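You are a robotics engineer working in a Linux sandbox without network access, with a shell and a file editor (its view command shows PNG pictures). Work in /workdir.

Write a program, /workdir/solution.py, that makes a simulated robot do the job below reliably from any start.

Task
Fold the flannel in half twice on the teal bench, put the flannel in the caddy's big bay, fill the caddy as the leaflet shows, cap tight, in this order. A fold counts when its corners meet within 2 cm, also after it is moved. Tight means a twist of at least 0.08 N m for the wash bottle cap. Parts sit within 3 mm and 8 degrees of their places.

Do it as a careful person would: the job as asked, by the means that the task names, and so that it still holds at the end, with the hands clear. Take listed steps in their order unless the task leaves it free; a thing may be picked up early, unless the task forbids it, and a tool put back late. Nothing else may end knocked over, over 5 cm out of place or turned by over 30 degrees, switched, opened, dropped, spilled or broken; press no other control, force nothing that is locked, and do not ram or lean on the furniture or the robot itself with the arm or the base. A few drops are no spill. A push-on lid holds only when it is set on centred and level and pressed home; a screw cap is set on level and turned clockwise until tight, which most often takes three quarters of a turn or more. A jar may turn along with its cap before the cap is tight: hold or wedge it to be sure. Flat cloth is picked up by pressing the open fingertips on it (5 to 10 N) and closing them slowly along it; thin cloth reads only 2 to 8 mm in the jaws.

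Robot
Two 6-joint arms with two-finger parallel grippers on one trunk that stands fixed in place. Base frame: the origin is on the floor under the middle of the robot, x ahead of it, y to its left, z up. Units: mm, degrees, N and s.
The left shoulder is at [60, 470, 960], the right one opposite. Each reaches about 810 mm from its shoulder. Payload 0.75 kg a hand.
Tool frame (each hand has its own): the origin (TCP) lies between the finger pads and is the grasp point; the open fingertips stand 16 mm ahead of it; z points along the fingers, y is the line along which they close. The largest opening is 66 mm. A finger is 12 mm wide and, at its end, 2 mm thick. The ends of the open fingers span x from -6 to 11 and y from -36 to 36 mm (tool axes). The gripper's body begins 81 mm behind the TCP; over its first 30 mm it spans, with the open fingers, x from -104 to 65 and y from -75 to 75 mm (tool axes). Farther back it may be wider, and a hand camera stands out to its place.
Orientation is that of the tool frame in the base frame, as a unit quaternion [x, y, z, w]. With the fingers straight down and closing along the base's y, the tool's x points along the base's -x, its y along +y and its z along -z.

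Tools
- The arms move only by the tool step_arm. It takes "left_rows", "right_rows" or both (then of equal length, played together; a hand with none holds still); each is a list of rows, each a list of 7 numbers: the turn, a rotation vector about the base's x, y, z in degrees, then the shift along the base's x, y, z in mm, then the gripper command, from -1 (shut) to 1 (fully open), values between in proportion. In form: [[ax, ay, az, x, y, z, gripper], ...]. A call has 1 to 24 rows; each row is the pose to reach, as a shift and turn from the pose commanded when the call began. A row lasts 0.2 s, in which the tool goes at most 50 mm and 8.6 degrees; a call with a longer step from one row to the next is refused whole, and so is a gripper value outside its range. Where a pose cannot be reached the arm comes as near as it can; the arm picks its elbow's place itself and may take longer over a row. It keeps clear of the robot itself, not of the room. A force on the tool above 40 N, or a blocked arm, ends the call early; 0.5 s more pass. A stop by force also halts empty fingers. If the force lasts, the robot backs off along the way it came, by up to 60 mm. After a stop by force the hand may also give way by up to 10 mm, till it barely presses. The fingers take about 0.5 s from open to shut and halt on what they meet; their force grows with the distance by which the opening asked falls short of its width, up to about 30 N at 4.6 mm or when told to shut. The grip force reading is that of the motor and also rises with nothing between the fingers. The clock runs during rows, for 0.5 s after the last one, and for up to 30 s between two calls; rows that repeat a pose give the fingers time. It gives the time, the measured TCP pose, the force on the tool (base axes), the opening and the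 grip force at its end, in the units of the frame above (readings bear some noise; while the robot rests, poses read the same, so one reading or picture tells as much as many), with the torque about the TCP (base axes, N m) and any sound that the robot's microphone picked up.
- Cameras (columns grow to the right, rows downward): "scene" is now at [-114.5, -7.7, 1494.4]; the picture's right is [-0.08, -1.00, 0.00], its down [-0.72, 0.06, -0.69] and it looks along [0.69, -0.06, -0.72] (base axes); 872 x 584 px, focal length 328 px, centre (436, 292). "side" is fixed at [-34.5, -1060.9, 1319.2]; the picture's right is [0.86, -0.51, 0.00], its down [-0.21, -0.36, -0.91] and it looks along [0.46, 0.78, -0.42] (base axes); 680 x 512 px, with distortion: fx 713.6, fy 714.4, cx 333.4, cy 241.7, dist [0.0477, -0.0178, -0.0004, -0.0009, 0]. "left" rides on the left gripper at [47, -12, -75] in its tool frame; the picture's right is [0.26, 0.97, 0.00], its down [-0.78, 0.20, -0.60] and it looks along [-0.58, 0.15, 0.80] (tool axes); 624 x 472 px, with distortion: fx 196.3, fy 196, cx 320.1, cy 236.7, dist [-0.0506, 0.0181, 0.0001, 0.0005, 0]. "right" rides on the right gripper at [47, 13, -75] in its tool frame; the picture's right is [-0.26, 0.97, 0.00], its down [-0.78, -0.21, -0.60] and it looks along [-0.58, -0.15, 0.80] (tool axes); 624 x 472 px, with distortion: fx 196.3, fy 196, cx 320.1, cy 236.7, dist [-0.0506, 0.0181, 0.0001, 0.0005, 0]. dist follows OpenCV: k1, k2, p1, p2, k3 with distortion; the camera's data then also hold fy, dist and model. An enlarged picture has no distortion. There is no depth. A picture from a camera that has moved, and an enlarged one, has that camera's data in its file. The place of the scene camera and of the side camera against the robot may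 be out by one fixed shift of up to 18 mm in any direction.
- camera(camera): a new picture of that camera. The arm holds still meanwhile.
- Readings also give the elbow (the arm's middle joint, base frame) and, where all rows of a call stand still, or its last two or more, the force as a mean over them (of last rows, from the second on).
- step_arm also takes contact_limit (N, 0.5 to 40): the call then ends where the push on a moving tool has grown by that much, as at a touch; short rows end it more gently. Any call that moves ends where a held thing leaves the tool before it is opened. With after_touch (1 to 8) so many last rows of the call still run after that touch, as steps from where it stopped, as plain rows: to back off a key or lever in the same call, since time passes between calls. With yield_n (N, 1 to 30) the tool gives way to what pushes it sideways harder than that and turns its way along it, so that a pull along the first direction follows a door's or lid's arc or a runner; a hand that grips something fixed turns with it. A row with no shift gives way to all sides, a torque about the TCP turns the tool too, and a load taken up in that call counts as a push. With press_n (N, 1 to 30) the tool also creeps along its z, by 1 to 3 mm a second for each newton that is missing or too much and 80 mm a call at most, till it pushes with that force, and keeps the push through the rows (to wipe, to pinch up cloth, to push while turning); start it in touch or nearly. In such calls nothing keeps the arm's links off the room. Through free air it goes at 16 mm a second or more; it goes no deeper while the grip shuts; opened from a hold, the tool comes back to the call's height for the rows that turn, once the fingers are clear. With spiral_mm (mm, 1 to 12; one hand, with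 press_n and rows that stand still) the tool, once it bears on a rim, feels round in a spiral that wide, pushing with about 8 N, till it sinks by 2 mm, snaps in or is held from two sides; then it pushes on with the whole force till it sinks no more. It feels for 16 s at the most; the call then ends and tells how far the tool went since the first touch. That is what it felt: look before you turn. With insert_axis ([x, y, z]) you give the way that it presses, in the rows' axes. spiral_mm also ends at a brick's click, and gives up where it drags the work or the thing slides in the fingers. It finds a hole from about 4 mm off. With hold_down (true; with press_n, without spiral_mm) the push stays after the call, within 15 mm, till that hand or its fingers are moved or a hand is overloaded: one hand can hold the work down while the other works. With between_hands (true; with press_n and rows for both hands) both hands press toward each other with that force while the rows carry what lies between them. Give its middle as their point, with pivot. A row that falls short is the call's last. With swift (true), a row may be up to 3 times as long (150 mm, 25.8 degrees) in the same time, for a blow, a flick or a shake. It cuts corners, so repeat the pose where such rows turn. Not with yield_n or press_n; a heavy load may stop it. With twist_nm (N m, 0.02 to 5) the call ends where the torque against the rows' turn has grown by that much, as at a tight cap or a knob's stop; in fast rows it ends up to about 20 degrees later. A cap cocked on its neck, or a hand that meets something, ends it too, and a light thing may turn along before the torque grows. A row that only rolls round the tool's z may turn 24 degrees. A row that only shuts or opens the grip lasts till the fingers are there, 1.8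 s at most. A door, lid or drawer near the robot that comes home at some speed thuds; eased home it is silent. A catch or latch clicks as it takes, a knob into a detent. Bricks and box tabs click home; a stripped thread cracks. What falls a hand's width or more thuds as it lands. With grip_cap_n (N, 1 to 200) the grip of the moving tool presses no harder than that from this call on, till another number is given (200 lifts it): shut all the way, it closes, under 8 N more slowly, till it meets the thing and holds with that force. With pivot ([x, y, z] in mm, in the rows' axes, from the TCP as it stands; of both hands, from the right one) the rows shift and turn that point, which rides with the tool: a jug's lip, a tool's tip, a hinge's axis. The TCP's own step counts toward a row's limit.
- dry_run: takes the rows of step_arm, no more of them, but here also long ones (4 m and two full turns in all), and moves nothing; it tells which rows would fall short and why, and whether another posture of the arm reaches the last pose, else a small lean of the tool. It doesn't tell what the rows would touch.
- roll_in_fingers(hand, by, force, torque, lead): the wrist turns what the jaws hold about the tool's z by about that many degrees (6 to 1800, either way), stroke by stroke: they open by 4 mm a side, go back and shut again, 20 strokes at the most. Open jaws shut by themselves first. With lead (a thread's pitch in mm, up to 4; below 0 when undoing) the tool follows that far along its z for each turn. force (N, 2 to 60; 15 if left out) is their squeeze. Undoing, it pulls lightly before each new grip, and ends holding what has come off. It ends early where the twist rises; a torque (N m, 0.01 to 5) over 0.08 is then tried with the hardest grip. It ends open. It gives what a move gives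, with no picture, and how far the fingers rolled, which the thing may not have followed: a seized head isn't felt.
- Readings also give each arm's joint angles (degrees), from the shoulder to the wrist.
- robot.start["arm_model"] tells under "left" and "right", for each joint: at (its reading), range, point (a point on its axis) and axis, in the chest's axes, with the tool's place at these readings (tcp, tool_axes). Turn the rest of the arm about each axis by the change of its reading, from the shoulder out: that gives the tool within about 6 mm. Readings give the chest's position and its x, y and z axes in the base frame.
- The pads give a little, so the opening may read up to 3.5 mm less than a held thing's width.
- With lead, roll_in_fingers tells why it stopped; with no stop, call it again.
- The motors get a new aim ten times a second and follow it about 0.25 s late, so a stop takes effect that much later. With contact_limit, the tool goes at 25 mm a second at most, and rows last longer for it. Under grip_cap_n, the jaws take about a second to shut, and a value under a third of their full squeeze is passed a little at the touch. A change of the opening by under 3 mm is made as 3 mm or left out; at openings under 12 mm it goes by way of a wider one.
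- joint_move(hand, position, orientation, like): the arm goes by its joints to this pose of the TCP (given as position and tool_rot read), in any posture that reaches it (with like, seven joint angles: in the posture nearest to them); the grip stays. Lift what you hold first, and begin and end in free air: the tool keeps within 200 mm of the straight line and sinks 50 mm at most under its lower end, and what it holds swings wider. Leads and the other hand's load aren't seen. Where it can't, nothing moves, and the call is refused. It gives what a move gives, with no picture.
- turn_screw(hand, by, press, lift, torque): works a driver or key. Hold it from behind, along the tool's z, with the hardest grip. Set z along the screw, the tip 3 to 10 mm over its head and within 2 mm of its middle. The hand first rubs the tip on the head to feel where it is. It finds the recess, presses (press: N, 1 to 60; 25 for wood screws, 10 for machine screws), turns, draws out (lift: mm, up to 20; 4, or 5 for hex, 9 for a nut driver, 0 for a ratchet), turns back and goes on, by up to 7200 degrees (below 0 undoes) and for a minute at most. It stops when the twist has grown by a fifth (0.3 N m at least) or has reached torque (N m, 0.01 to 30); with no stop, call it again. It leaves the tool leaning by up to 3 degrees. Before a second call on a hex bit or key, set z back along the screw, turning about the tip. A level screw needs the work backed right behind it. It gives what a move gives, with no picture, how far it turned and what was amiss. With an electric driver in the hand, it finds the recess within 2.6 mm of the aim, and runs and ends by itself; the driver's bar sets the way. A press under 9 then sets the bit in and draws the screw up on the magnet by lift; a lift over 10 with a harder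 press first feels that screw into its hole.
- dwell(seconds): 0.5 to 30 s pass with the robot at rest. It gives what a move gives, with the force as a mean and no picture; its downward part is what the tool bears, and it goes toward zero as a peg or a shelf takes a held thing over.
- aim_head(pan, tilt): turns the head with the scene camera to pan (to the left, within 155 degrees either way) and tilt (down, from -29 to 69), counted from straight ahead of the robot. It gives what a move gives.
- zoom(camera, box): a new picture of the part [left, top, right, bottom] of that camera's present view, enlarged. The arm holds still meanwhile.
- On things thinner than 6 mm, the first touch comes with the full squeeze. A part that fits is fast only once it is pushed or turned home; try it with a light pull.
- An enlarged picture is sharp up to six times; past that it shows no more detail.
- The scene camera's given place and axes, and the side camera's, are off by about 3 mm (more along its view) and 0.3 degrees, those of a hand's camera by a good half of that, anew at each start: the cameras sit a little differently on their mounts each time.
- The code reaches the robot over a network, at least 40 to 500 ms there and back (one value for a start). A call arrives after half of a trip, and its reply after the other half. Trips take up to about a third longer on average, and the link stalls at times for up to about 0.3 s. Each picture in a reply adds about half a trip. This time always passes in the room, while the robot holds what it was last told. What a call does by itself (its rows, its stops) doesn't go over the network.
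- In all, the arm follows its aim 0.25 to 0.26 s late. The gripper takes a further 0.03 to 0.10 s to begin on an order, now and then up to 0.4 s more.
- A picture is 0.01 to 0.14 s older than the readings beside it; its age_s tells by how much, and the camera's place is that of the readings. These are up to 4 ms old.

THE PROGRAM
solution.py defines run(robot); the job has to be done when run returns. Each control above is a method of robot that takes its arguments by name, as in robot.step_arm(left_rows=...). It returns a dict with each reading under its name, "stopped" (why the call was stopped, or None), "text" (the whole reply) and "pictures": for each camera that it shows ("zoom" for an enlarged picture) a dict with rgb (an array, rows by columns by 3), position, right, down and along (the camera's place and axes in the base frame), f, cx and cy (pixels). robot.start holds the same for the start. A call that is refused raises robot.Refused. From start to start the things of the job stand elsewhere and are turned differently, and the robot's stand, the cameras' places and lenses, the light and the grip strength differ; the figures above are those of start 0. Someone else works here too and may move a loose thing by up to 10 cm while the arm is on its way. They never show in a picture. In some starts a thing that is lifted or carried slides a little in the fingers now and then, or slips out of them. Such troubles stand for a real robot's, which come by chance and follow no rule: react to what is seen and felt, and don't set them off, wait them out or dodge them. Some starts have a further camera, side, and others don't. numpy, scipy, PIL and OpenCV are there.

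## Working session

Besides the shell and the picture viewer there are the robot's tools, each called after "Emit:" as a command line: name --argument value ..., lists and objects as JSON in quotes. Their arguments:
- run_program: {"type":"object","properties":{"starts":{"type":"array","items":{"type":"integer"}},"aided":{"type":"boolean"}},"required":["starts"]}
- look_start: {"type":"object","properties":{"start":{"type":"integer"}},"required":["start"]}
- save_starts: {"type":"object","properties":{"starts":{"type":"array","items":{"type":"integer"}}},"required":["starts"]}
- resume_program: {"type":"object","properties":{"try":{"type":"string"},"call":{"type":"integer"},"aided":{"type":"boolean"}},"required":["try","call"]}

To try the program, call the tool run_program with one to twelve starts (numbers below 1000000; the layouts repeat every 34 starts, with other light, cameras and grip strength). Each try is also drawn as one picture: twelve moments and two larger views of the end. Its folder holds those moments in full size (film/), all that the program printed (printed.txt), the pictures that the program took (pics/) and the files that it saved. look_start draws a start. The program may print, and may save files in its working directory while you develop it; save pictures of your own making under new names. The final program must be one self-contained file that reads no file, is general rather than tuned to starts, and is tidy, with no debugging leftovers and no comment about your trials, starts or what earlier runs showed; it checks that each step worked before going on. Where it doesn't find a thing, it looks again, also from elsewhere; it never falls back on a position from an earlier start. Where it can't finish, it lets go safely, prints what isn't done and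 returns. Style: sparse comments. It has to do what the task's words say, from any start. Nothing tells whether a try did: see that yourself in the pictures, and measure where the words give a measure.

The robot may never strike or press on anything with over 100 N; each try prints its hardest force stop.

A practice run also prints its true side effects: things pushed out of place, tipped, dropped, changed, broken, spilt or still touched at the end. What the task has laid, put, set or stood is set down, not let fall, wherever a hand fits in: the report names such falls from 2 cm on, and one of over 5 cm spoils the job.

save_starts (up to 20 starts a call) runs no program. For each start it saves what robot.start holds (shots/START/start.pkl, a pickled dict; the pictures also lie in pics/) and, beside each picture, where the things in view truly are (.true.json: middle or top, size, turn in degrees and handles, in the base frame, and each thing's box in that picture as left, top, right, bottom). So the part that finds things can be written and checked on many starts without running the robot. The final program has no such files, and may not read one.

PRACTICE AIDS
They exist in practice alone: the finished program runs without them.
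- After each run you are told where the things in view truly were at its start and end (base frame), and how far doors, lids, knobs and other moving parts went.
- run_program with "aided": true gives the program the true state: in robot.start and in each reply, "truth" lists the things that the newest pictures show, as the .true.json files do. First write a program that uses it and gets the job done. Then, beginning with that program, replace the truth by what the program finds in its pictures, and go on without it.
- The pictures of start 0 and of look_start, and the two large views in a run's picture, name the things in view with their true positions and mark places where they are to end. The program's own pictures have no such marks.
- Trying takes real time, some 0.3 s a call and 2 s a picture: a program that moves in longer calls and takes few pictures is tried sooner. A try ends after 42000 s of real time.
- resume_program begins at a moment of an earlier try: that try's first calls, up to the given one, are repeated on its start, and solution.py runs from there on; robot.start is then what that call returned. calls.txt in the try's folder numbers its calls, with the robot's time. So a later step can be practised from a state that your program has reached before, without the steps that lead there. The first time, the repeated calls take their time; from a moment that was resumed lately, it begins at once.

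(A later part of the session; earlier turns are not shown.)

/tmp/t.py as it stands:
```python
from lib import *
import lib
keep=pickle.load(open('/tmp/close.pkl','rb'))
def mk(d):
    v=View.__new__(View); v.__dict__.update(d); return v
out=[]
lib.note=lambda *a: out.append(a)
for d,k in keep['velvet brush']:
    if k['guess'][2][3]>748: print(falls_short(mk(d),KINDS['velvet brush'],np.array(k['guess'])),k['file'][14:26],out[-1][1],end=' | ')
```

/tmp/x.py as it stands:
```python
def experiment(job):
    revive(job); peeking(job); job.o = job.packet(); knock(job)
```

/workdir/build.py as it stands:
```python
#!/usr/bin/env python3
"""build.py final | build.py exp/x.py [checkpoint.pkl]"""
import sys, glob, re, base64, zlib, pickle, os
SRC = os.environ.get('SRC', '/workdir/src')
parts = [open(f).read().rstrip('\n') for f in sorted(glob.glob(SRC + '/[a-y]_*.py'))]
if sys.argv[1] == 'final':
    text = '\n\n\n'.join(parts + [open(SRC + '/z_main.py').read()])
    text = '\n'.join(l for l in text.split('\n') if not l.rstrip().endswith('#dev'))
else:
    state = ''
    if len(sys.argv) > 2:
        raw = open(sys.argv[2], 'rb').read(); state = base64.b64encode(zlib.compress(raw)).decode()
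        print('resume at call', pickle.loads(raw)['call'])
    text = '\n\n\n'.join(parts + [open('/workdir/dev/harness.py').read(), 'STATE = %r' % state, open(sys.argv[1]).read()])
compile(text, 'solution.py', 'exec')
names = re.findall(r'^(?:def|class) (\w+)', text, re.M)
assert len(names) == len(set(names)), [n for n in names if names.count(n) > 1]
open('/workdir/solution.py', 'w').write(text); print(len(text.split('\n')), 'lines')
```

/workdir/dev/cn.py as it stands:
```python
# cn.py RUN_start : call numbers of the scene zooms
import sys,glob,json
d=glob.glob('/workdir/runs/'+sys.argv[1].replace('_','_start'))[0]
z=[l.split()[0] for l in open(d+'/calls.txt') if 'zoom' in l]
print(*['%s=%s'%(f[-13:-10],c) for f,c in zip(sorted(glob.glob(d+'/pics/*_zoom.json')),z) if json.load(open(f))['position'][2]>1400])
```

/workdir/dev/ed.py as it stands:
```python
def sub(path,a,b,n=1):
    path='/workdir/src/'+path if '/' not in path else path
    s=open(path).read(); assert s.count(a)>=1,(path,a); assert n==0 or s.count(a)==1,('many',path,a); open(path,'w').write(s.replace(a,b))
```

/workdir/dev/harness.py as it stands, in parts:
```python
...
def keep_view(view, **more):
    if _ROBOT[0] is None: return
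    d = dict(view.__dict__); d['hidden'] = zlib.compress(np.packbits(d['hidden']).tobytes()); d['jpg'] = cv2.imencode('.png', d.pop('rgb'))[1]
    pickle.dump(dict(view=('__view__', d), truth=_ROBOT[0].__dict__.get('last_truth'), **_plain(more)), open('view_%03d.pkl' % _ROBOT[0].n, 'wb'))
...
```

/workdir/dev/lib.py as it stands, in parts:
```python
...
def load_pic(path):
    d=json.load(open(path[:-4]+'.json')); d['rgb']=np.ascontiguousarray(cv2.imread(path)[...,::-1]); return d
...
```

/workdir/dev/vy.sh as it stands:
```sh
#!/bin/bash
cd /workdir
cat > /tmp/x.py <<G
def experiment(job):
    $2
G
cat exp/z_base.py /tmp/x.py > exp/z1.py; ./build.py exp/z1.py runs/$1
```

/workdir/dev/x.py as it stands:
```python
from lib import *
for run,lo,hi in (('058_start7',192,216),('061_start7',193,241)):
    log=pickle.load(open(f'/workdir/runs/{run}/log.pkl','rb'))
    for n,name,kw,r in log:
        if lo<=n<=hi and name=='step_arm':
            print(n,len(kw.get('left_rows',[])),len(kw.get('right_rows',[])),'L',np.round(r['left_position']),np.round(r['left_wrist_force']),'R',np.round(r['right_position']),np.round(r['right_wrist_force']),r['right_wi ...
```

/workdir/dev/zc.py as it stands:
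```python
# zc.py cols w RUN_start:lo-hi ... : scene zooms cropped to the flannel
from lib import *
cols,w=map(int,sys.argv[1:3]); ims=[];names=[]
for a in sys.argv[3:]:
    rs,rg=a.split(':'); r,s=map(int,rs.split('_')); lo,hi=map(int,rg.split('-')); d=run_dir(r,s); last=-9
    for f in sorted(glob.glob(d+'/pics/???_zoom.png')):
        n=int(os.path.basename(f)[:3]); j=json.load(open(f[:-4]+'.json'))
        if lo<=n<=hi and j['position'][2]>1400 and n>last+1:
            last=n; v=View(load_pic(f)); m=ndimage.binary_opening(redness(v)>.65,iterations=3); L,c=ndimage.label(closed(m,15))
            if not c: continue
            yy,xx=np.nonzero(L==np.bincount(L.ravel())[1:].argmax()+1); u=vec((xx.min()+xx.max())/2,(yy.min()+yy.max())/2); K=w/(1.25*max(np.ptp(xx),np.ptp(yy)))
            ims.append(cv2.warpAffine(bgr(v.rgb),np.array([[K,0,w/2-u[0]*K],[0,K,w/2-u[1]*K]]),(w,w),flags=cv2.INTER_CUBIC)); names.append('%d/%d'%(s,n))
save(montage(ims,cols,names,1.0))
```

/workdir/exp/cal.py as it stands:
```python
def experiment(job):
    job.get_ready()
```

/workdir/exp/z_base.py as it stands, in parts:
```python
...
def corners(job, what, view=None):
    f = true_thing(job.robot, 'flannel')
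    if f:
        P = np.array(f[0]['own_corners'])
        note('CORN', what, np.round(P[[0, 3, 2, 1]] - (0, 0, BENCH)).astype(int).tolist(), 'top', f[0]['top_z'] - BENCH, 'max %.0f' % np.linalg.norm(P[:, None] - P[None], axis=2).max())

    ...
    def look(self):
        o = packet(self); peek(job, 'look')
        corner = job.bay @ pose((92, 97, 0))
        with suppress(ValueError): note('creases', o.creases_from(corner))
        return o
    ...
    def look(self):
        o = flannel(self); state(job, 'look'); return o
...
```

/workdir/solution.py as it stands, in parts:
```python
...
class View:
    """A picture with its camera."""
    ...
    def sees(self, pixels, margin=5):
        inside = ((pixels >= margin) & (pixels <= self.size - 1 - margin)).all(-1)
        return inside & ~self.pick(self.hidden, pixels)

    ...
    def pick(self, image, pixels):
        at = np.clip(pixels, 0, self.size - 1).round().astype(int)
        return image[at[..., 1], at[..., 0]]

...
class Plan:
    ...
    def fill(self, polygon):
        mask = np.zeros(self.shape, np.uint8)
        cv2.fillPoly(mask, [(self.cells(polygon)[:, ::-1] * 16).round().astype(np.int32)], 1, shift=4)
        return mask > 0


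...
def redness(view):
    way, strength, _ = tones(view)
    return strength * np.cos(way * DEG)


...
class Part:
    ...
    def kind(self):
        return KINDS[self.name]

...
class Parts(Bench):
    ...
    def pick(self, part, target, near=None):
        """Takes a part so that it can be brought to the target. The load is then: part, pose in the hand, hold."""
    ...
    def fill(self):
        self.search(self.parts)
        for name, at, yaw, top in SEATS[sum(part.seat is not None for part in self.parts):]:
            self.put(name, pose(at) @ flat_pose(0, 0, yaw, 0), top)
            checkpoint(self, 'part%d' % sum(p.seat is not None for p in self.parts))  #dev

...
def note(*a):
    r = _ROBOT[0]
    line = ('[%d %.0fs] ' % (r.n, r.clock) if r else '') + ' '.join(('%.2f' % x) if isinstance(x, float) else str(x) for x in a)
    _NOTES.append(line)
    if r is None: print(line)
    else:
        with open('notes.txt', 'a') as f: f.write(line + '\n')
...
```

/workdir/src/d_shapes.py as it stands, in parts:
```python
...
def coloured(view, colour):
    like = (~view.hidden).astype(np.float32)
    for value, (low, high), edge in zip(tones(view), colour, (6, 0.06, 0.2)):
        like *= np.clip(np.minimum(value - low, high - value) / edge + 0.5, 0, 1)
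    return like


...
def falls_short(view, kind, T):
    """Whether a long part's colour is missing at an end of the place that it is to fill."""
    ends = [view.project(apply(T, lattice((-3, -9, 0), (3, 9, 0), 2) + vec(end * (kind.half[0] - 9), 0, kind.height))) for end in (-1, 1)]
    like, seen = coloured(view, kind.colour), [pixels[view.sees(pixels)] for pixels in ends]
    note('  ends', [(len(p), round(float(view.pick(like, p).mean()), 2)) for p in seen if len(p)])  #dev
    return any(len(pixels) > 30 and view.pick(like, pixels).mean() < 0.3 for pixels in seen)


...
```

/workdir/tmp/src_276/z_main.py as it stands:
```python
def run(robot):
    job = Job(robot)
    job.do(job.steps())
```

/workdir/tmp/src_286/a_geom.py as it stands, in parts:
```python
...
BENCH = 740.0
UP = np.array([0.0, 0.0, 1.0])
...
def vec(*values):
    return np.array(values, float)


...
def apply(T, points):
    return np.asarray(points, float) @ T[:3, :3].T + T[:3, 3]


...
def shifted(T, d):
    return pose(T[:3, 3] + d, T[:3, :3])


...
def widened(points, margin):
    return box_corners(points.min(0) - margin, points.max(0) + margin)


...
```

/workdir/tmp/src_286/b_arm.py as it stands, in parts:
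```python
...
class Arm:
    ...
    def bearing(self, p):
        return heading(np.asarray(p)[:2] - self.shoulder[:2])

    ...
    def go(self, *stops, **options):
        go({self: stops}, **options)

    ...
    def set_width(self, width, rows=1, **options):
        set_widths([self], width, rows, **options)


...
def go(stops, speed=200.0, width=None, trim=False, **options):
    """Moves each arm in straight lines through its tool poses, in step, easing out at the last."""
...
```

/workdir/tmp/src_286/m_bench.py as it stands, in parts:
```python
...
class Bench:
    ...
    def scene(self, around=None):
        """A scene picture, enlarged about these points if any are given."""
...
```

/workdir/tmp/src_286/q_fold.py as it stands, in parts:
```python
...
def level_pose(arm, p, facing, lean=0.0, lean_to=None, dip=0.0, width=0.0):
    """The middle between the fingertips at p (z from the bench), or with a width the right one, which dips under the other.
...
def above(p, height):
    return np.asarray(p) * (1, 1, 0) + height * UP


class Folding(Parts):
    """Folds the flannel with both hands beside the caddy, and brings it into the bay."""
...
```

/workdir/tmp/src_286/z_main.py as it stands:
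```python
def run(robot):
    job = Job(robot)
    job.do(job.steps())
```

```bash
cd /workdir/dev; cat > /tmp/e.py <<'G'
from ed import sub
sub('d_shapes.py', '''Whether a long part's colour is missing at an end of the place that it is to fill.''', '''Whether the caddy's green lining shows where an end of a long part at T should be.''')
sub('d_shapes.py', '''    like, seen = coloured(view, kind.colour), [pixels[view.sees(pixels)] for pixels in ends]
    note('  ends', [(len(p), round(float(view.pick(like, p).mean()), 2)) for p in seen if len(p)])  #dev
    return any(len(pixels) > 30 and view.pick(like, pixels).mean() < 0.3 for pixels in seen)
''', '''    reds = [view.pick(redness(view), pixels[view.sees(pixels)]) for pixels in ends]
    note('  ends', [round(float(np.median(red)), 2) for red in reds if len(red)])  #dev
    return any(len(red) > 30 and np.median(red) < 0.2 for red in reds)
''')
G
python3 - < /tmp/e.py; sed -i "s/,k\['file'\]\[14:26\]//" /tmp/t.py; cat >> /tmp/t.py <<'G'
v=View(load_pic('/workdir/runs/286_start1111/pics/772_zoom.png')); h,w=v.rgb.shape[:2]; print('floor',redness(v)[int(h*.42),int(w*.40):int(w*.5):6])
G
python3 - < /tmp/t.py; cd ..; ./build.py final; python3 -m pyflakes solution.py 2>&1 | head; cp -r src tmp/src_288; cp solution.py tmp/final_288.py
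```

```text
False [0.39, 0.49] | False [0.42, 0.49] | False [0.39, 0.47] | False [0.38, 0.47] | False [1.03, 0.86] | False [0.49, 0.38] | False [0.49, 0.36] | False [0.48, 0.38] | False [0.4, 0.49] | False [0.48, 0.37] | False [0.48, 0.39] | True [0.38, 0.16] | False [0.48, 0.45] | False [0.42, 0.47] | False [0.46, 0.37] | False [0.48, 0.39] | False [0.46, 0.4] | False [0.47, 0.37] | False [0.46, 0.36] | False [0.48, 0.38] | False [0.48, 0.36] | False [0.48, 0.38] | False [0.39, 0.47] | False [0.46, 0.49] | False [0.48, 0.38] | False [0.49, 0.37] | False [0.47, 0.38] | False [0.47, 0.39] | False [0.47, 0.38] | False [0.38, 0.47] | floor [0.08 0.06 0.05 0.06 0.05 0.05 0.05 0.05 0.06 0.06 0.07]
2263 lines
python3.13: No module named pyflakes
```

```bash
cd /workdir; sed -i 's/np.median(red) < 0.2 for red in reds/np.median(red) < 0.1 for red in reds/' src/d_shapes.py; ./build.py final; rm -rf tmp/src_288; cp -r src tmp/src_288; cp solution.py tmp/final_288.py
```

```text
2263 lines
```

Emit:
run_program --starts '[1114,1115,1116,1117,1118,1119,1120,1121,1122,1123]'

```text
start 1114: the program ran to its end; ended at 867 s after 425 calls; force stops 0; side effects: none; picture: runs/288_start1114/film.png
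truly, at the start (base frame, mm): flannel middle [490.0, 331.0, 741.0], its own corners [[333.0, 488.0, 741.0], [333.0, 186.0, 741.0], [637.0, 180.0, 741.0], [637.0, 482.0, 743.0]], 100% lying open; teal bench top [570.0, 130.0, 740.0], turned -90.0 degrees; caddy's big bay top [501.0, -20.0, 748.0], turned -90.0 degrees; velvet record brush middle [263.0, -243.0, 758.0], turned -86.0 degrees; record wash bottle middle [324.0, -290.0, 780.0], turned 124.0 degrees; record weight middle [462.0, -201.0, 758.0], turned -78.0 degrees; spindle adapter middle [450.0, -307.0, 749.0], turned 16.0 degrees; spindle adapter middle [676.0, -297.0, 749.0], turned -158.0 degrees; stylus brush middle [334.0, -211.0, 760.0], turned -44.0 degrees; wash bottle cap middle [591.0, -342.0, 749.0], turned -50.0 degrees; record care caddy middle [435.0, -20.0, 761.0], turned -90.0 degrees
truly, at the end (base frame, mm): flannel middle [523.0, 13.0, 754.0], its own corners [[593.0, 76.0, 749.0], [593.0, 76.0, 753.0], [593.0, 75.0, 751.0], [591.0, 76.0, 750.0]], 25% lying open; teal bench top [570.0, 130.0, 740.0], turned -90.0 degrees; caddy's big bay top [502.0, -20.0, 748.0], turned -90.0 degrees; velvet record brush middle [305.0, 15.0, 772.0], turned -90.0 degrees; record wash bottle middle [308.0, -84.0, 794.0], turned 180.0 degrees; record weight middle [367.0, 40.0, 772.0], turned -47.0 degrees; spindle adapter middle [368.0, -24.0, 763.0], turned 61.0 degrees; spindle adapter middle [367.0, -24.0, 781.0], turned -110.0 degrees; stylus brush middle [373.0, -84.0, 774.0], turned -44.0 degrees; wash bottle cap middle [308.0, -84.0, 829.0], turned -6.0 degrees

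start 1115: the program ran to its end; ended at 753 s after 395 calls; force stops 0; side effects: none; picture: runs/288_start1115/film.png
truly, at the start (base frame, mm): flannel middle [488.0, 252.0, 741.0], its own corners [[309.0, 382.0, 741.0], [356.0, 84.0, 741.0], [657.0, 126.0, 741.0], [610.0, 424.0, 743.0]], 100% lying open; teal bench top [620.0, 30.0, 740.0], turned -90.0 degrees; caddy's big bay top [551.0, -120.0, 748.0], turned -90.0 degrees; velvet record brush middle [384.0, -271.0, 758.0], turned -175.0 degrees; record wash bottle middle [451.0, -457.0, 780.0], turned -30.0 degrees; record weight middle [529.0, -315.0, 758.0], turned 73.0 degrees; spindle adapter middle [420.0, -376.0, 749.0], turned -77.0 degrees; spindle adapter middle [613.0, -378.0, 749.0], turned 67.0 degrees; stylus brush middle [509.0, -414.0, 760.0], turned -134.0 degrees; wash bottle cap middle [321.0, -330.0, 749.0], turned -169.0 degrees; record care caddy middle [485.0, -120.0, 761.0], turned -90.0 degrees; brush stand middle [595.0, -285.0, 749.0], turned 180.0 degrees
truly, at the end (base frame, mm): flannel middle [576.0, -88.0, 755.0], its own corners [[643.0, -32.0, 749.0], [642.0, -24.0, 752.0], [639.0, -24.0, 751.0], [643.0, -25.0, 750.0]], 24% lying open; teal bench top [620.0, 30.0, 740.0], turned -90.0 degrees; caddy's big bay top [551.0, -120.0, 748.0], turned -90.0 degrees; velvet record brush middle [355.0, -84.0, 772.0], turned -90.0 degrees; record wash bottle middle [358.0, -184.0, 794.0], turned -2.0 degrees; record weight middle [417.0, -61.0, 772.0], turned 102.0 degrees; spindle adapter middle [417.0, -124.0, 763.0], turned -32.0 degrees; spindle adapter middle [417.0, -124.0, 781.0], turned 96.0 degrees; stylus brush middle [422.0, -184.0, 774.0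], turned -90.0 degrees; wash bottle cap middle [358.0, -184.0, 829.0], turned -155.0 degrees; brush stand middle [595.0, -285.0, 749.0], turned 180.0 degrees

start 1116: the program ran to its end; ended at 840 s after 387 calls; force stops 0; side effects: none; picture: runs/288_start1116/film.png
truly, at the start (base frame, mm): flannel middle [492.0, 115.0, 741.0], its own corners [[315.0, 249.0, 741.0], [357.0, -50.0, 741.0], [658.0, -14.0, 741.0], [617.0, 285.0, 743.0]], 100% lying open; teal bench top [620.0, -20.0, 740.0], turned -90.0 degrees; caddy's big bay top [551.0, -170.0, 748.0], turned -90.0 degrees; velvet record brush middle [347.0, -338.0, 758.0], turned -91.0 degrees; record wash bottle middle [290.0, -314.0, 780.0], turned -92.0 degrees; record weight middle [469.0, -522.0, 758.0], turned 115.0 degrees; spindle adapter middle [569.0, -467.0, 749.0], turned 72.0 degrees; spindle adapter middle [639.0, -419.0, 749.0], turned 13.0 degrees; stylus brush middle [496.0, -316.0, 760.0], turned 131.0 degrees; wash bottle cap middle [448.0, -422.0, 749.0], turned 84.0 degrees; brush stand middle [595.0, -335.0, 749.0], turned -180.0 degrees; record care caddy middle [485.0, -170.0, 761.0], turned -90.0 degrees
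truly, at the end (base frame, mm): flannel middle [573.0, -137.0, 755.0], its own corners [[643.0, -76.0, 749.0], [638.0, -74.0, 753.0], [637.0, -74.0, 752.0], [637.0, -74.0, 750.0]], 24% lying open; teal bench top [620.0, -20.0, 740.0], turned -90.0 degrees; caddy's big bay top [552.0, -170.0, 748.0], turned -90.0 degrees; velvet record brush middle [356.0, -133.0, 772.0], turned -90.0 degrees; record wash bottle middle [358.0, -234.0, 794.0], turned -92.0 degrees; record weight middle [417.0, -110.0, 772.0], turned 177.0 degrees; spindle adapter middle [417.0, -174.0, 781.0], turned 118.0 degrees; spindle adapter middle [417.0, -174.0, 763.0], turned 58.0 degrees; stylus brush middle [423.0, -234.0, 774.0], turned 145.0 degrees; wash bottle cap middle [358.0, -234.0, 829.0], turned 126.0 degrees; brush stand middle [595.0, -335.0, 749.0], turned -180.0 degrees; record care caddy middle [485.0, -170.0, 761.0], turned -90.0 degrees

start 1117: the program ran to its end; ended at 972 s after 486 calls; force stops 0; side effects: none; picture: runs/288_start1117/film.png
truly, at the start (base frame, mm): flannel middle [504.0, 295.0, 741.0], its own corners [[400.0, 491.0, 741.0], [312.0, 202.0, 741.0], [600.0, 107.0, 741.0], [689.0, 396.0, 743.0]], 100% lying open; teal bench top [620.0, 80.0, 740.0], turned -90.0 degrees; caddy's big bay top [551.0, -70.0, 748.0], turned -90.0 degrees; velvet record brush middle [423.0, -326.0, 758.0], turned -174.0 degrees; record wash bottle middle [437.0, -256.0, 780.0], turned 109.0 degrees; record weight middle [337.0, -250.0, 758.0], turned -115.0 degrees; spindle adapter middle [545.0, -431.0, 749.0], turned 11.0 degrees; spindle adapter middle [527.0, -244.0, 749.0], turned -9.0 degrees; stylus brush middle [650.0, -312.0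, 760.0], turned -111.0 degrees; wash bottle cap middle [413.0, -438.0, 749.0], turned -100.0 degrees; record care caddy middle [485.0, -70.0, 761.0], turned -90.0 degrees; brush stand middle [595.0, -235.0, 749.0], turned 180.0 degrees
truly, at the end (base frame, mm): flannel middle [571.0, -23.0, 759.0], its own corners [[644.0, 28.0, 749.0], [631.0, 20.0, 778.0], [625.0, 28.0, 749.0], [626.0, 26.0, 749.0]], 22% lying open; teal bench top [620.0, 80.0, 740.0], turned -90.0 degrees; caddy's big bay top [552.0, -68.0, 748.0], turned -90.0 degrees; velvet record brush middle [355.0, -30.0, 772.0], turned -90.0 degrees; record wash bottle middle [358.0, -131.0, 794.0], turned 178.0 degrees; record weight middle [418.0, -7.0, 772.0], turned -103.0 degrees; spindle adapter middle [418.0, -71.0, 781.0], turned 57.0 degrees; spindle adapter middle [418.0, -71.0, 763.0], turned 6.0 degrees; stylus brush middle [424.0, -132.0, 774.0], turned -81.0 degrees; wash bottle cap middle [358.0, -131.0, 829.0], turned -62.0 degrees

start 1118: the program ran to its end; ended at 759 s after 416 calls; force stops 0; side effects: none; picture: runs/288_start1118/film.png
truly, at the start (base frame, mm): flannel middle [443.0, 256.0, 741.0], its own corners [[252.0, 368.0, 741.0], [329.0, 76.0, 741.0], [624.0, 148.0, 741.0], [547.0, 440.0, 743.0]], 100% lying open; teal bench top [570.0, 30.0, 740.0], turned -90.0 degrees; caddy's big bay top [501.0, -120.0, 748.0], turned -90.0 degrees; velvet record brush middle [661.0, -370.0, 758.0], turned -31.0 degrees; record wash bottle middle [371.0, -451.0, 780.0], turned -60.0 degrees; record weight middle [388.0, -341.0, 758.0], turned 41.0 degrees; spindle adapter middle [523.0, -446.0, 749.0], turned -149.0 degrees; spindle adapter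 middle [617.0, -278.0, 749.0], turned 58.0 degrees; stylus brush middle [275.0, -323.0, 760.0], turned -61.0 degrees; wash bottle cap middle [372.0, -264.0, 749.0], turned 17.0 degrees; brush stand middle [545.0, -285.0, 749.0], turned 180.0 degrees; record care caddy middle [435.0, -120.0, 761.0], turned -90.0 degrees
truly, at the end (base frame, mm): flannel middle [527.0, -78.0, 755.0], its own corners [[594.0, -25.0, 749.0], [593.0, -24.0, 753.0], [594.0, -24.0, 751.0], [592.0, -24.0, 749.0]], 22% lying open; teal bench top [570.0, 30.0, 740.0], turned -90.0 degrees; caddy's big bay top [502.0, -120.0, 748.0], turned -90.0 degrees; velvet record brush middle [306.0, -84.0, 772.0], turned 90.0 degrees; record wash bottle middle [308.0, -184.0, 794.0], turned -1.0 degrees; record weight middle [368.0, -59.0, 772.0], turned 86.0 degrees; spindle adapter middle [367.0, -124.0, 781.0], turned -109.0 degrees; spindle adapter middle [368.0, -124.0, 763.0], turned 43.0 degrees; stylus brush middle [374.0, -184.0, 774.0], turned -46.0 degrees; wash bottle cap middle [308.0, -184.0, 829.0], turned 1.0 degrees; brush stand middle [545.0, -285.0, 749.0], turned 180.0 degrees

start 1119: the program ran to its end; ended at 841 s after 394 calls; force stops 0; side effects: none; picture: runs/288_start1119/film.png
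truly, at the start (base frame, mm): flannel middle [469.0, 215.0, 741.0], its own corners [[295.0, 353.0, 741.0], [330.0, 53.0, 741.0], [633.0, 82.0, 741.0], [598.0, 382.0, 743.0]], 100% lying open; teal bench top [570.0, 30.0, 740.0], turned -90.0 degrees; caddy's big bay top [501.0, -120.0, 748.0], turned -90.0 degrees; velvet record brush middle [323.0, -381.0, 758.0], turned 31.0 degrees; record wash bottle middle [604.0, -315.0, 780.0], turned -104.0 degrees; record weight middle [319.0, -301.0, 758.0], turned 89.0 degrees; spindle adapter middle [410.0, -426.0, 749.0], turned -4.0 degrees; spindle adapter middle [690.0, -420.0, 749.0], turned 54.0 degrees; stylus brush middle [565.0, -463.0, 760.0], turned -50.0 degrees; wash bottle cap middle [479.0, -288.0, 749.0], turned 179.0 degrees; brush stand middle [545.0, -285.0, 749.0], turned 180.0 degrees; record care caddy middle [435.0, -120.0, 761.0], turned -90.0 degrees
truly, at the end (base frame, mm): flannel middle [521.0, -88.0, 755.0], its own corners [[593.0, -27.0, 749.0], [584.0, -24.0, 753.0], [586.0, -24.0, 751.0], [588.0, -24.0, 749.0]], 25% lying open; teal bench top [570.0, 30.0, 740.0], turned -90.0 degrees; caddy's big bay top [501.0, -120.0, 748.0], turned -90.0 degrees; velvet record brush middle [305.0, -85.0, 772.0], turned 90.0 degrees; record wash bottle middle [308.0, -184.0, 794.0], turned -1.0 degrees; record weight middle [367.0, -61.0, 772.0], turned 119.0 degrees; spindle adapter middle [367.0, -124.0, 763.0], turned 41.0 degrees; spindle adapter middle [366.0, -124.0, 781.0], turned 98.0 degrees; stylus brush middle [373.0, -184.0, 774.0], turned -6.0 degrees; wash bottle cap middle [308.0, -184.0, 829.0], turned -167.0 degrees; brush stand middle [545.0, -285.0, 749.0], turned 180.0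 degrees; record care caddy middle [435.0, -120.0, 761.0], turned -90.0 degrees

start 1120: the program ran to its end; ended at 808 s after 462 calls; force stops 0; side effects: none; picture: runs/288_start1120/film.png
truly, at the start (base frame, mm): flannel middle [444.0, 230.0, 741.0], its own corners [[242.0, 321.0, 741.0], [350.0, 39.0, 741.0], [636.0, 141.0, 741.0], [528.0, 424.0, 743.0]], 100% lying open; teal bench top [570.0, 30.0, 740.0], turned -90.0 degrees; caddy's big bay top [501.0, -120.0, 748.0], turned -90.0 degrees; velvet record brush middle [359.0, -311.0, 758.0], turned 140.0 degrees; record wash bottle middle [707.0, -359.0, 780.0], turned 25.0 degrees; record weight middle [610.0, -289.0, 758.0], turned -16.0 degrees; spindle adapter middle [470.0, -488.0, 749.0], turned -113.0 degrees; spindle adapter middle [484.0, -265.0, 749.0], turned -68.0 degrees; stylus brush middle [383.0, -481.0, 760.0], turned -36.0 degrees; wash bottle cap middle [424.0, -393.0, 749.0], turned 19.0 degrees; record care caddy middle [435.0, -120.0, 761.0], turned -90.0 degrees; brush stand middle [545.0, -285.0, 749.0], turned 180.0 degrees
truly, at the end (base frame, mm): flannel middle [528.0, -89.0, 756.0], its own corners [[593.0, -24.0, 749.0], [594.0, -24.0, 752.0], [593.0, -25.0, 750.0], [594.0, -38.0, 751.0]], 23% lying open; teal bench top [570.0, 30.0, 740.0], turned -90.0 degrees; caddy's big bay top [502.0, -119.0, 748.0], turned -90.0 degrees; velvet record brush middle [307.0, -83.0, 772.0], turned -90.0 degrees; record wash bottle middle [309.0, -182.0, 794.0], turned 89.0 degrees; record weight middle [368.0, -58.0, 772.0], turned 28.0 degrees; spindle adapter middle [368.0, -122.0, 763.0], turned -68.0 degrees; spindle adapter middle [368.0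, -122.0, 781.0], turned -127.0 degrees; stylus brush middle [374.0, -182.0, 774.0], turned 8.0 degrees; wash bottle cap middle [309.0, -182.0, 829.0], turned 48.0 degrees; brush stand middle [545.0, -285.0, 749.0], turned 180.0 degrees; record care caddy middle [436.0, -119.0, 761.0], turned -90.0 degrees

start 1121: the program ran to its end; ended at 775 s after 419 calls; force stops 0; side effects: none; picture: runs/288_start1121/film.png
truly, at the start (base frame, mm): flannel middle [458.0, 272.0, 741.0], its own corners [[298.0, 426.0, 741.0], [304.0, 124.0, 741.0], [608.0, 124.0, 741.0], [602.0, 426.0, 743.0]], 100% lying open; teal bench top [570.0, 130.0, 740.0], turned -90.0 degrees; caddy's big bay top [501.0, -20.0, 748.0], turned -90.0 degrees; velvet record brush middle [648.0, -177.0, 758.0], turned -85.0 degrees; record wash bottle middle [312.0, -208.0, 780.0], turned -135.0 degrees; record weight middle [326.0, -303.0, 758.0], turned 83.0 degrees; spindle adapter middle [425.0, -211.0, 749.0], turned 179.0 degrees; spindle adapter middle [617.0, -344.0, 749.0], turned 86.0 degrees; stylus brush middle [510.0, -267.0, 760.0], turned -5.0 degrees; wash bottle cap middle [409.0, -330.0, 749.0], turned -178.0 degrees; brush stand middle [545.0, -185.0, 749.0], turned 180.0 degrees; record care caddy middle [435.0, -20.0, 761.0], turned -90.0 degrees
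truly, at the end (base frame, mm): flannel middle [525.0, 13.0, 754.0], its own corners [[593.0, 76.0, 749.0], [593.0, 76.0, 755.0], [592.0, 76.0, 753.0], [592.0, 76.0, 750.0]], 24% lying open; teal bench top [570.0, 130.0, 740.0], turned -90.0 degrees; caddy's big bay top [501.0, -20.0, 748.0], turned -90.0 degrees; velvet record brush middle [305.0, 17.0, 772.0], turned -90.0 degrees; record wash bottle middle [308.0, -84.0, 794.0], turned -92.0 degrees; record weight middle [367.0, 41.0, 772.0], turned 112.0 degrees; spindle adapter middle [366.0, -24.0, 763.0], turned -164.0 degrees; spindle adapter middle [367.0, -24.0, 781.0], turned 131.0 degrees; stylus brush middle [373.0, -84.0, 774.0], turned 10.0 degrees; wash bottle cap middle [308.0, -84.0, 829.0], turned -151.0 degrees

start 1122: the program ran to its end; ended at 751 s after 400 calls; force stops 0; side effects: none; picture: runs/288_start1122/film.png
truly, at the start (base frame, mm): flannel middle [431.0, 273.0, 741.0], its own corners [[231.0, 368.0, 741.0], [333.0, 84.0, 741.0], [621.0, 180.0, 741.0], [519.0, 465.0, 743.0]], 100% lying open; teal bench top [570.0, 80.0, 740.0], turned -90.0 degrees; caddy's big bay top [501.0, -70.0, 748.0], turned -90.0 degrees; velvet record brush middle [349.0, -418.0, 758.0], turned -81.0 degrees; record wash bottle middle [443.0, -451.0, 780.0], turned 168.0 degrees; record weight middle [442.0, -272.0, 758.0], turned -60.0 degrees; spindle adapter middle [570.0, -318.0, 749.0], turned 134.0 degrees; spindle adapter middle [652.0, -247.0, 749.0], turned -53.0 degrees; stylus brush middle [673.0, -386.0, 760.0], turned -169.0 degrees; wash bottle cap middle [291.0, -245.0, 749.0], turned -62.0 degrees; brush stand middle [545.0, -235.0, 749.0], turned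 180.0 degrees; record care caddy middle [435.0, -70.0, 761.0], turned -90.0 degrees; leaflet middle [749.0, 17.0, 873.0], turned -90.0 degrees
truly, at the end (base frame, mm): flannel middle [525.0, -35.0, 756.0], its own corners [[593.0, 26.0, 749.0], [593.0, 26.0, 753.0], [593.0, 26.0, 752.0], [592.0, 26.0, 750.0]], 23% lying open; teal bench top [570.0, 80.0, 740.0], turned -90.0 degrees; caddy's big bay top [502.0, -70.0, 748.0], turned -90.0 degrees; velvet record brush middle [305.0, -34.0, 772.0], turned 90.0 degrees; record wash bottle middle [308.0, -134.0, 794.0], turned -92.0 degrees; record weight middle [367.0, -10.0, 772.0], turned -28.0 degrees; spindle adapter middle [368.0, -74.0, 763.0], turned 154.0 degrees; spindle adapter middle [366.0, -74.0, 781.0], turned -20.0 degrees; stylus brush middle [373.0, -134.0, 774.0], turned -125.0 degrees; wash bottle cap middle [308.0, -134.0, 829.0], turned -48.0 degrees; brush stand middle [545.0, -235.0, 749.0], turned 180.0 degrees

start 1123: the program ran to its end; ended at 820 s after 427 calls; force stops 0; side effects: none; picture: runs/288_start1123/film.png
truly, at the start (base frame, mm): flannel middle [464.0, 303.0, 741.0], its own corners [[309.0, 461.0, 741.0], [306.0, 159.0, 741.0], [610.0, 150.0, 741.0], [613.0, 453.0, 743.0]], 100% lying open; teal bench top [570.0, 130.0, 740.0], turned -90.0 degrees; caddy's big bay top [501.0, -20.0, 748.0], turned -90.0 degrees; velvet record brush middle [295.0, -239.0, 758.0], turned -92.0 degrees; record wash bottle middle [713.0, -272.0, 780.0], turned -80.0 degrees; record weight middle [364.0, -228.0, 758.0], turned 132.0 degrees; spindle adapter middle [444.0, -363.0, 749.0], turned 64.0 degrees; spindle adapter middle [470.0, -269.0,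 749.0], turned 37.0 degrees; stylus brush middle [531.0, -256.0, 760.0], turned 161.0 degrees; wash bottle cap middle [359.0, -161.0, 749.0], turned -168.0 degrees; record care caddy middle [435.0, -20.0, 761.0], turned -90.0 degrees; brush stand middle [545.0, -185.0, 749.0], turned 180.0 degrees
truly, at the end (base frame, mm): flannel middle [527.0, 10.0, 756.0], its own corners [[593.0, 59.0, 749.0], [587.0, 76.0, 749.0], [587.0, 74.0, 749.0], [593.0, 69.0, 749.0]], 24% lying open; teal bench top [570.0, 130.0, 740.0], turned -90.0 degrees; caddy's big bay top [502.0, -20.0, 748.0], turned -90.0 degrees; velvet record brush middle [306.0, 17.0, 772.0], turned -90.0 degrees; record wash bottle middle [308.0, -84.0, 794.0], turned -1.0 degrees; record weight middle [368.0, 41.0, 772.0], turned 147.0 degrees; spindle adapter middle [367.0, -23.0, 781.0], turned 109.0 degrees; spindle adapter middle [367.0, -23.0, 763.0], turned 67.0 degrees; stylus brush middle [373.0, -83.0, 774.0], turned 176.0 degrees; wash bottle cap middle [308.0, -84.0, 829.0], turned 176.0 degrees
```

```bash
cd /workdir; wc -c runs/288_*/printed.txt | tail -11; cd dev; python3 cn.py 288_1117 | cut -c1-400; python3 zc.py 6 300 288_1117:60-360
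```

```text
0 runs/288_start1114/printed.txt
0 runs/288_start1115/printed.txt
0 runs/288_start1116/printed.txt
0 runs/288_start1117/printed.txt
0 runs/288_start1118/printed.txt
0 runs/288_start1119/printed.txt
0 runs/288_start1120/printed.txt
0 runs/288_start1121/printed.txt
0 runs/288_start1122/printed.txt
0 runs/288_start1123/printed.txt
0 total
008=7 040=32 051=40 071=54 098=76 115=89 136=108 150=120 151=121 175=142 197=161 198=162 218=180 240=200 254=213 270=228 286=243 287=244
```

View /workdir/tmp/a.png

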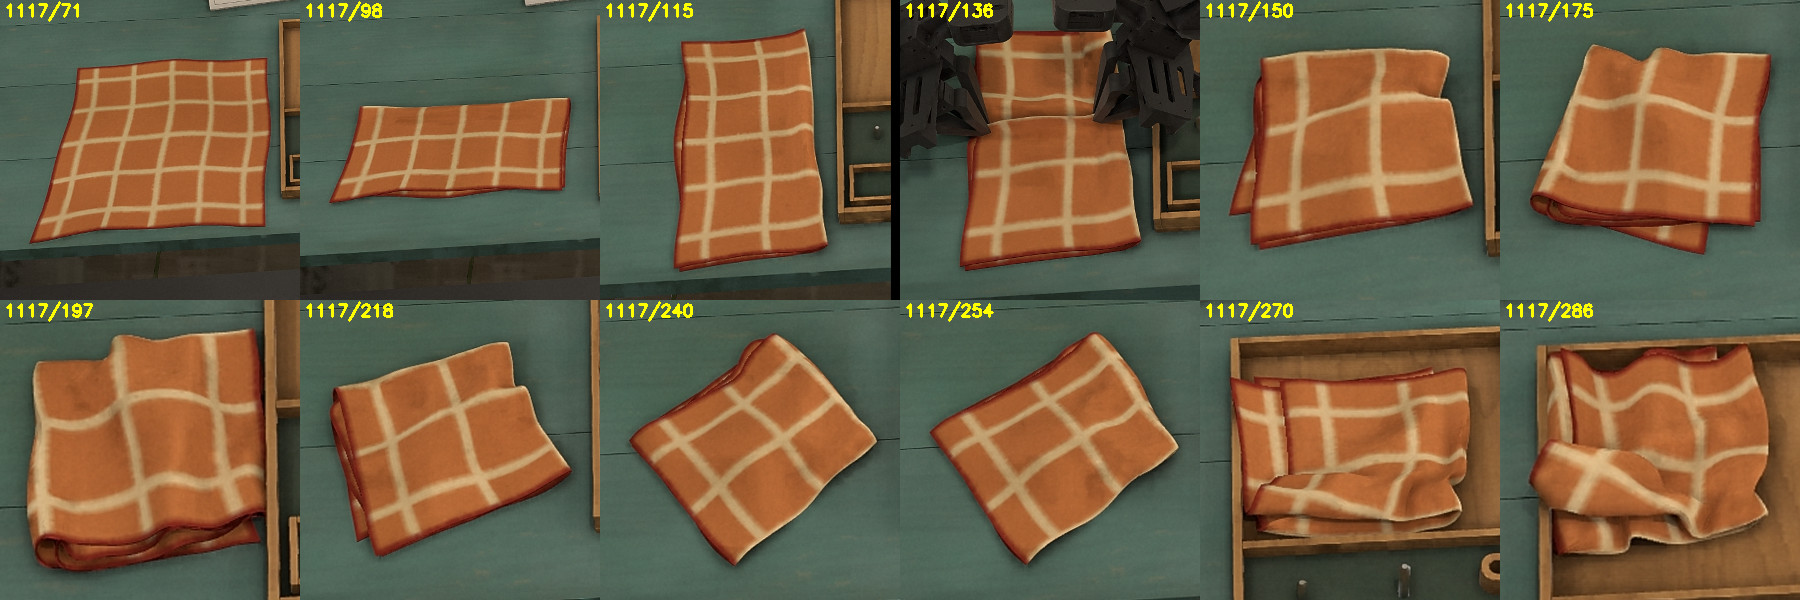

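```bash
cd /workdir; sed -n 200,229p runs/288_start1117/calls.txt | tr '\n' ';'; ./build.py exp/cal.py; cat dev/km.py | head -20
```

```text
200 458.0 s zoom;201 463.1 s step_arm;202 465.2 s step_arm;203 466.6 s step_arm;204 468.3 s step_arm;205 470.4 s step_arm;206 472.7 s step_arm;207 474.6 s step_arm;208 476.0 s step_arm;209 477.5 s step_arm;210 479.1 s step_arm;211 481.1 s step_arm;212 485.0 s step_arm;213 485.3 s zoom;214 490.4 s step_arm;215 492.6 s step_arm;216 494.0 s step_arm;217 495.8 s step_arm;218 497.9 s step_arm;219 499.9 s step_arm;220 504.8 s step_arm;221 510.5 s step_arm;222 512.2 s step_arm;223 515.4 s step_arm;224 517.4 s step_arm;225 519.5 s step_arm;226 521.5 s step_arm;227 526.3 s step_arm;228 526.7 s zoom;229 532.2 s step_arm;2422 lines
# km.py cols w RUN[:sel,sel] ... : kept views of several runs
from lib import *
cols,w=int(sys.argv[1]),int(sys.argv[2]); ims=[];names=[]
for a in sys.argv[3:]:
    r,*sel=a.split(':'); sel=sel[0].split(',') if sel else None
    r,*s=r.split('_'); d=run_dir(int(r),int(s[0])) if s else run_dir(int(r))
    for v,k in kept_views(int(r),int(d.split('start')[-1]),None):
        if sel and k.get('what') not in sel and str(int(k['file'][-7:-4])) not in sel: continue
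        ims.append(cv2.resize(bgr(v.rgb),(w,int(w*.7)),interpolation=cv2.INTER_AREA)); names.append(r+' '+k['file'][-7:-4]+' '+str(k.get('what')))
save(montage(ims,cols,names,1.0)); print(len(ims))
```

Emit:
run_program --starts '[1117,1110]' --aided true

```text
start 1117: the program ran to its end; ended at 57 s after 31 calls; force stops 0; side effects: none; picture: runs/289_start1117/film.png
truly, at the start (base frame, mm): flannel middle [504.0, 295.0, 741.0], its own corners [[400.0, 491.0, 741.0], [312.0, 202.0, 741.0], [600.0, 107.0, 741.0], [689.0, 396.0, 743.0]], 100% lying open; teal bench top [620.0, 80.0, 740.0], turned -90.0 degrees; caddy's big bay top [551.0, -70.0, 748.0], turned -90.0 degrees; velvet record brush middle [423.0, -326.0, 758.0], turned -174.0 degrees; record wash bottle middle [437.0, -256.0, 780.0], turned 109.0 degrees; record weight middle [337.0, -250.0, 758.0], turned -115.0 degrees; spindle adapter middle [545.0, -431.0, 749.0], turned 11.0 degrees; spindle adapter middle [527.0, -244.0, 749.0], turned -9.0 degrees; stylus brush middle [650.0, -312.0, 760.0], turned -111.0 degrees; wash bottle cap middle [413.0, -438.0, 749.0], turned -100.0 degrees; record care caddy middle [485.0, -70.0, 761.0], turned -90.0 degrees; brush stand middle [595.0, -235.0, 749.0], turned 180.0 degrees
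truly, at the end (base frame, mm): flannel middle [504.0, 295.0, 741.0], its own corners [[400.0, 491.0, 741.0], [312.0, 202.0, 741.0], [600.0, 107.0, 741.0], [689.0, 396.0, 743.0]], 100% lying open; teal bench top [620.0, 80.0, 740.0], turned -90.0 degrees; caddy's big bay top [551.0, -70.0, 748.0], turned -90.0 degrees; velvet record brush middle [423.0, -326.0, 758.0], turned -174.0 degrees; record wash bottle middle [437.0, -256.0, 780.0], turned 109.0 degrees; record weight middle [337.0, -250.0, 758.0], turned -115.0 degrees; spindle adapter middle [545.0, -431.0, 749.0], turned 11.0 degrees; spindle adapter middle [527.0, -244.0, 749.0], turned -9.0 degrees; stylus brush middle [650.0, -312.0, 760.0], turned -111.0 degrees; wash bottle cap middle [413.0, -438.0, 749.0], turned -100.0 degrees

start 1110: the program ran to its end; ended at 49 s after 31 calls; force stops 0; side effects: none; picture: runs/289_start1110/film.png
truly, at the start (base frame, mm): flannel middle [457.0, 353.0, 741.0], its own corners [[275.0, 479.0, 741.0], [329.0, 183.0, 741.0], [629.0, 231.0, 741.0], [575.0, 528.0, 743.0]], 100% lying open; teal bench top [570.0, 130.0, 740.0], turned -90.0 degrees; caddy's big bay top [501.0, -20.0, 748.0], turned -90.0 degrees; velvet record brush middle [435.0, -164.0, 758.0], turned -8.0 degrees; record wash bottle middle [445.0, -243.0, 780.0], turned -81.0 degrees; record weight middle [620.0, -204.0, 758.0], turned 111.0 degrees; spindle adapter middle [417.0, -315.0, 749.0], turned 29.0 degrees; spindle adapter middle [609.0, -391.0, 749.0], turned 157.0 degrees; stylus brush middle [498.0, -343.0, 760.0], turned 39.0 degrees; wash bottle cap middle [339.0, -261.0, 749.0], turned 100.0 degrees; record care caddy middle [435.0, -20.0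, 761.0], turned -90.0 degrees; brush stand middle [545.0, -185.0, 749.0], turned 180.0 degrees
truly, at the end (base frame, mm): flannel middle [457.0, 353.0, 741.0], its own corners [[275.0, 479.0, 741.0], [329.0, 183.0, 741.0], [629.0, 231.0, 741.0], [575.0, 528.0, 743.0]], 100% lying open; teal bench top [570.0, 130.0, 740.0], turned -90.0 degrees; caddy's big bay top [501.0, -20.0, 748.0], turned -90.0 degrees; velvet record brush middle [435.0, -164.0, 758.0], turned -8.0 degrees; record wash bottle middle [445.0, -243.0, 780.0], turned -81.0 degrees; record weight middle [620.0, -204.0, 758.0], turned 111.0 degrees; spindle adapter middle [417.0, -315.0, 749.0], turned 29.0 degrees; spindle adapter middle [609.0, -391.0, 749.0], turned 157.0 degrees; stylus brush middle [498.0, -343.0, 760.0], turned 39.0 degrees; wash bottle cap middle [339.0, -261.0, 749.0], turned 100.0 degrees
```

```bash
cd /workdir; cat >> exp/z_base.py <<'G'
def seen_haul(job):
    def haul(self, arm, aside):
        def shot(what):
            c = arm.aim[:3, 3] * (1, 1, 0) + vec(0, 50, BENCH + 30)
            keep_view(self.scene(widened(c[None], 130)), what=what); corners(job, what); note('w', arm.side, arm.width)
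        shot('scooped'); keep_view(arm.look(), what='hand')
        for x, y, height, facing in ((-45, 150, 88, 15), (-15, 125, 90, 5), (8, 95, 90, -5), (8, 50, 75, 0), (3, 0, 60, 0), (-4, -46, 25, 0), (-4, -60, 12, 0)):
            p = above(apply(self.bay, (x + aside, y, 0)), height)
            arm.go(level_pose(arm, p, facing, 15, arm.bearing(p)), speed=60); shot('y%d' % y)
        arm.set_width(28, 2)
        arm.go(shifted(arm.aim, 60 * UP), speed=60); shot('done')
    Folding.haul = haul
G
dev/vy.sh 289_start1117/ck_cal.pkl 'revive(job); seen_haul(job); o = job.packet(); job.scoop(o, 9)'
```

```text
resume at call 31
2611 lines
```

Emit:
resume_program --try "288_start1117" --call 213 --aided true

```text
start 1117: the program ran to its end; ended at 509 s after 11 calls; force stops 0; side effects: none; picture: runs/290_start1117/film.png
truly, at the start (base frame, mm): flannel middle [504.0, 295.0, 741.0], its own corners [[400.0, 491.0, 741.0], [312.0, 202.0, 741.0], [600.0, 107.0, 741.0], [689.0, 396.0, 743.0]], 100% lying open; teal bench top [620.0, 80.0, 740.0], turned -90.0 degrees; caddy's big bay top [551.0, -70.0, 748.0], turned -90.0 degrees; velvet record brush middle [423.0, -326.0, 758.0], turned -174.0 degrees; record wash bottle middle [437.0, -256.0, 780.0], turned 109.0 degrees; record weight middle [337.0, -250.0, 758.0], turned -115.0 degrees; spindle adapter middle [545.0, -431.0, 749.0], turned 11.0 degrees; spindle adapter middle [527.0, -244.0, 749.0], turned -9.0 degrees; stylus brush middle [650.0, -312.0, 760.0], turned -111.0 degrees; wash bottle cap middle [413.0, -438.0, 749.0], turned -100.0 degrees; record care caddy middle [485.0, -70.0, 761.0], turned -90.0 degrees; brush stand middle [595.0, -235.0, 749.0], turned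 180.0 degrees
truly, at the end (base frame, mm): flannel middle [410.0, 166.0, 747.0], its own corners [[437.0, 255.0, 741.0], [419.0, 270.0, 742.0], [417.0, 267.0, 741.0], [415.0, 251.0, 741.0]], 27% lying open; teal bench top [620.0, 80.0, 740.0], turned -90.0 degrees; caddy's big bay top [551.0, -69.0, 748.0], turned -90.0 degrees; velvet record brush middle [423.0, -326.0, 758.0], turned -174.0 degrees; record wash bottle middle [437.0, -256.0, 780.0], turned 109.0 degrees; record weight middle [337.0, -250.0, 758.0], turned -115.0 degrees; spindle adapter middle [545.0, -431.0, 749.0], turned 11.0 degrees; spindle adapter middle [527.0, -244.0, 749.0], turned -9.0 degrees; stylus brush middle [650.0, -312.0, 760.0], turned -111.0 degrees; wash bottle cap middle [413.0, -438.0, 749.0], turned -100.0 degrees; record care caddy middle [484.0, -69.0, 761.0], turned -90.0 degrees; brush stand middle [595.0, -235.0, 749.0], turned 180.0 degrees; leaflet middle [826.0, -43.0, 873.0], turned -82.0 degrees
```

```bash
cd /workdir; cut -c1-220 runs/290_start1117/notes.txt; grep -h "bite\|  crease " runs/2[0-9][0-9]_*/notes.txt runs/1[6-9][0-9]_*/notes.txt | awk '{printf "%s%s", $4, ($3=="bite"?"/":" ")}' | fold -w 200; dev/vy.sh 289_start1117/ck_cal.pkl 'revive(job); seen_haul(job); o = job.packet()
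    arm = job.right; crease = o.folded_corner(0); aside = 9
    def at(inward, height, width):
        p = above(apply(crease, (68 + aside, inward, 0)), height)
        return level_pose(arm, p, o.yaw, 6, o.yaw + 5, 30, width)
    c = apply(crease, (77, 10, 8))
    def shot(what):
        keep_view(job.scene(widened(c[None], 70)), what=what); keep_view(arm.look(widened(c[None], 45)), what=what); note(what, arm.width, apply(inv(crease) @ arm.T, (4, -arm.width / 2, TIP)))
    job.set_on(arm, at(-14, 0, OPEN), OPEN); shot("on")
    arm.go(at(4, 0, OPEN), speed=30); shot("in"); arm.push = 0.0
    stops = (4, 0, OPEN), (20, 8, 36), (24, 10, 0)
    for leg in zip(stops, stops[1:]):
        way = np.linspace(*leg, 7)[1:]
        arm.follow([at(*stop) for stop in way], width=way[:, 2]); shot("leg")
    arm.go(at(50, 50, 0), speed=50); shot("up")
    if arm.width > 1.2: job.haul(arm, 4.5)'
```

```text
[34 488s] follow 0.92 871 [-0.19  0.18  0.21 -0.01  0.02 -0.02]
[34 488s] packet [[-254.0, 246.0], [-163.0, 146.0], [-44.0, 211.0], [-135.0, 329.0]] [147.77 157.59] 35.75 45.00
[34 488s]    TRUE packet [[439, 248, 1], [423, 264, 2], [420, 261, 1], [417, 245, 1]] top 25.00 AB 22 DC 4 max 23
[37 497s]   press [('left', '9.9 push 6.0 f 10.4', array([ 0.6, -1.9]))]
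[40 503s]   bite 0.00
[41 508s]   crease 0.00
[42 508s]    TRUE scooped [[438, 257, 1], [420, 272, 2], [418, 269, 1], [416, 253, 1]] top 25.00 AB 22 DC 4 max 23
[42 508s] END wall 32.21 cpu 1.71
3.40 3.40 3.30/3.30 3.60/3.60 3.00/3.00 5.90/5.90 2.90/2.90 2.60/2.60 2.80/2.80 8.50/8.50/0.00/0.00/0.00/0.00/0.00/0.00/0.00/0.00/0.00/0.00/3.80/3.80 3.10/3.10 3.10/3.10 3.80/3.80 3.30/3.30 2.00 0.00/
0.00/3.60 1.80 8.50 1.80 2.10/2.10 0.00/1.80 0.00 8.10 2.70 7.80 3.20 3.60 4.00/4.00 1.40/1.40 0.00/0.00 0.00/0.00 0.00/0.00 0.00/0.00 1.80/1.80 0.00/0.00 1.80 0.00 0.00 0.00 0.00 0.00 0.00 0.00 0.00 
0.00 0.00 0.00 0.00 0.00 0.00 0.00 0.00 0.00 0.00 0.00 0.00 0.00 0.00 0.00 1.80 2.00 3.70 1.40 2.20 2.00 2.50 2.30 3.60 2.00 2.60 1.80 2.90 2.20 1.70 2.00 5.80 4.00 3.20 3.70 0.00 0.00 0.00 0.00 0.00 
0.00 0.00 0.00 0.00 1.80 3.20 2.00 2.40 3.70 3.50 3.40 3.20 0.00 2.60 0.00 1.80 0.00 2.10 3.10 3.10 0.00 2.80 2.90 3.30 3.20 0.00 3.00 3.60 3.00 2.70 3.10 3.00 3.10 3.10 2.50 7.20 3.40 0.00 2.90 2.90 
3.40 2.80 8.60 0.00 0.00 2.00 0.00 0.00 0.00 7.90 resume at call 31
2626 lines
```

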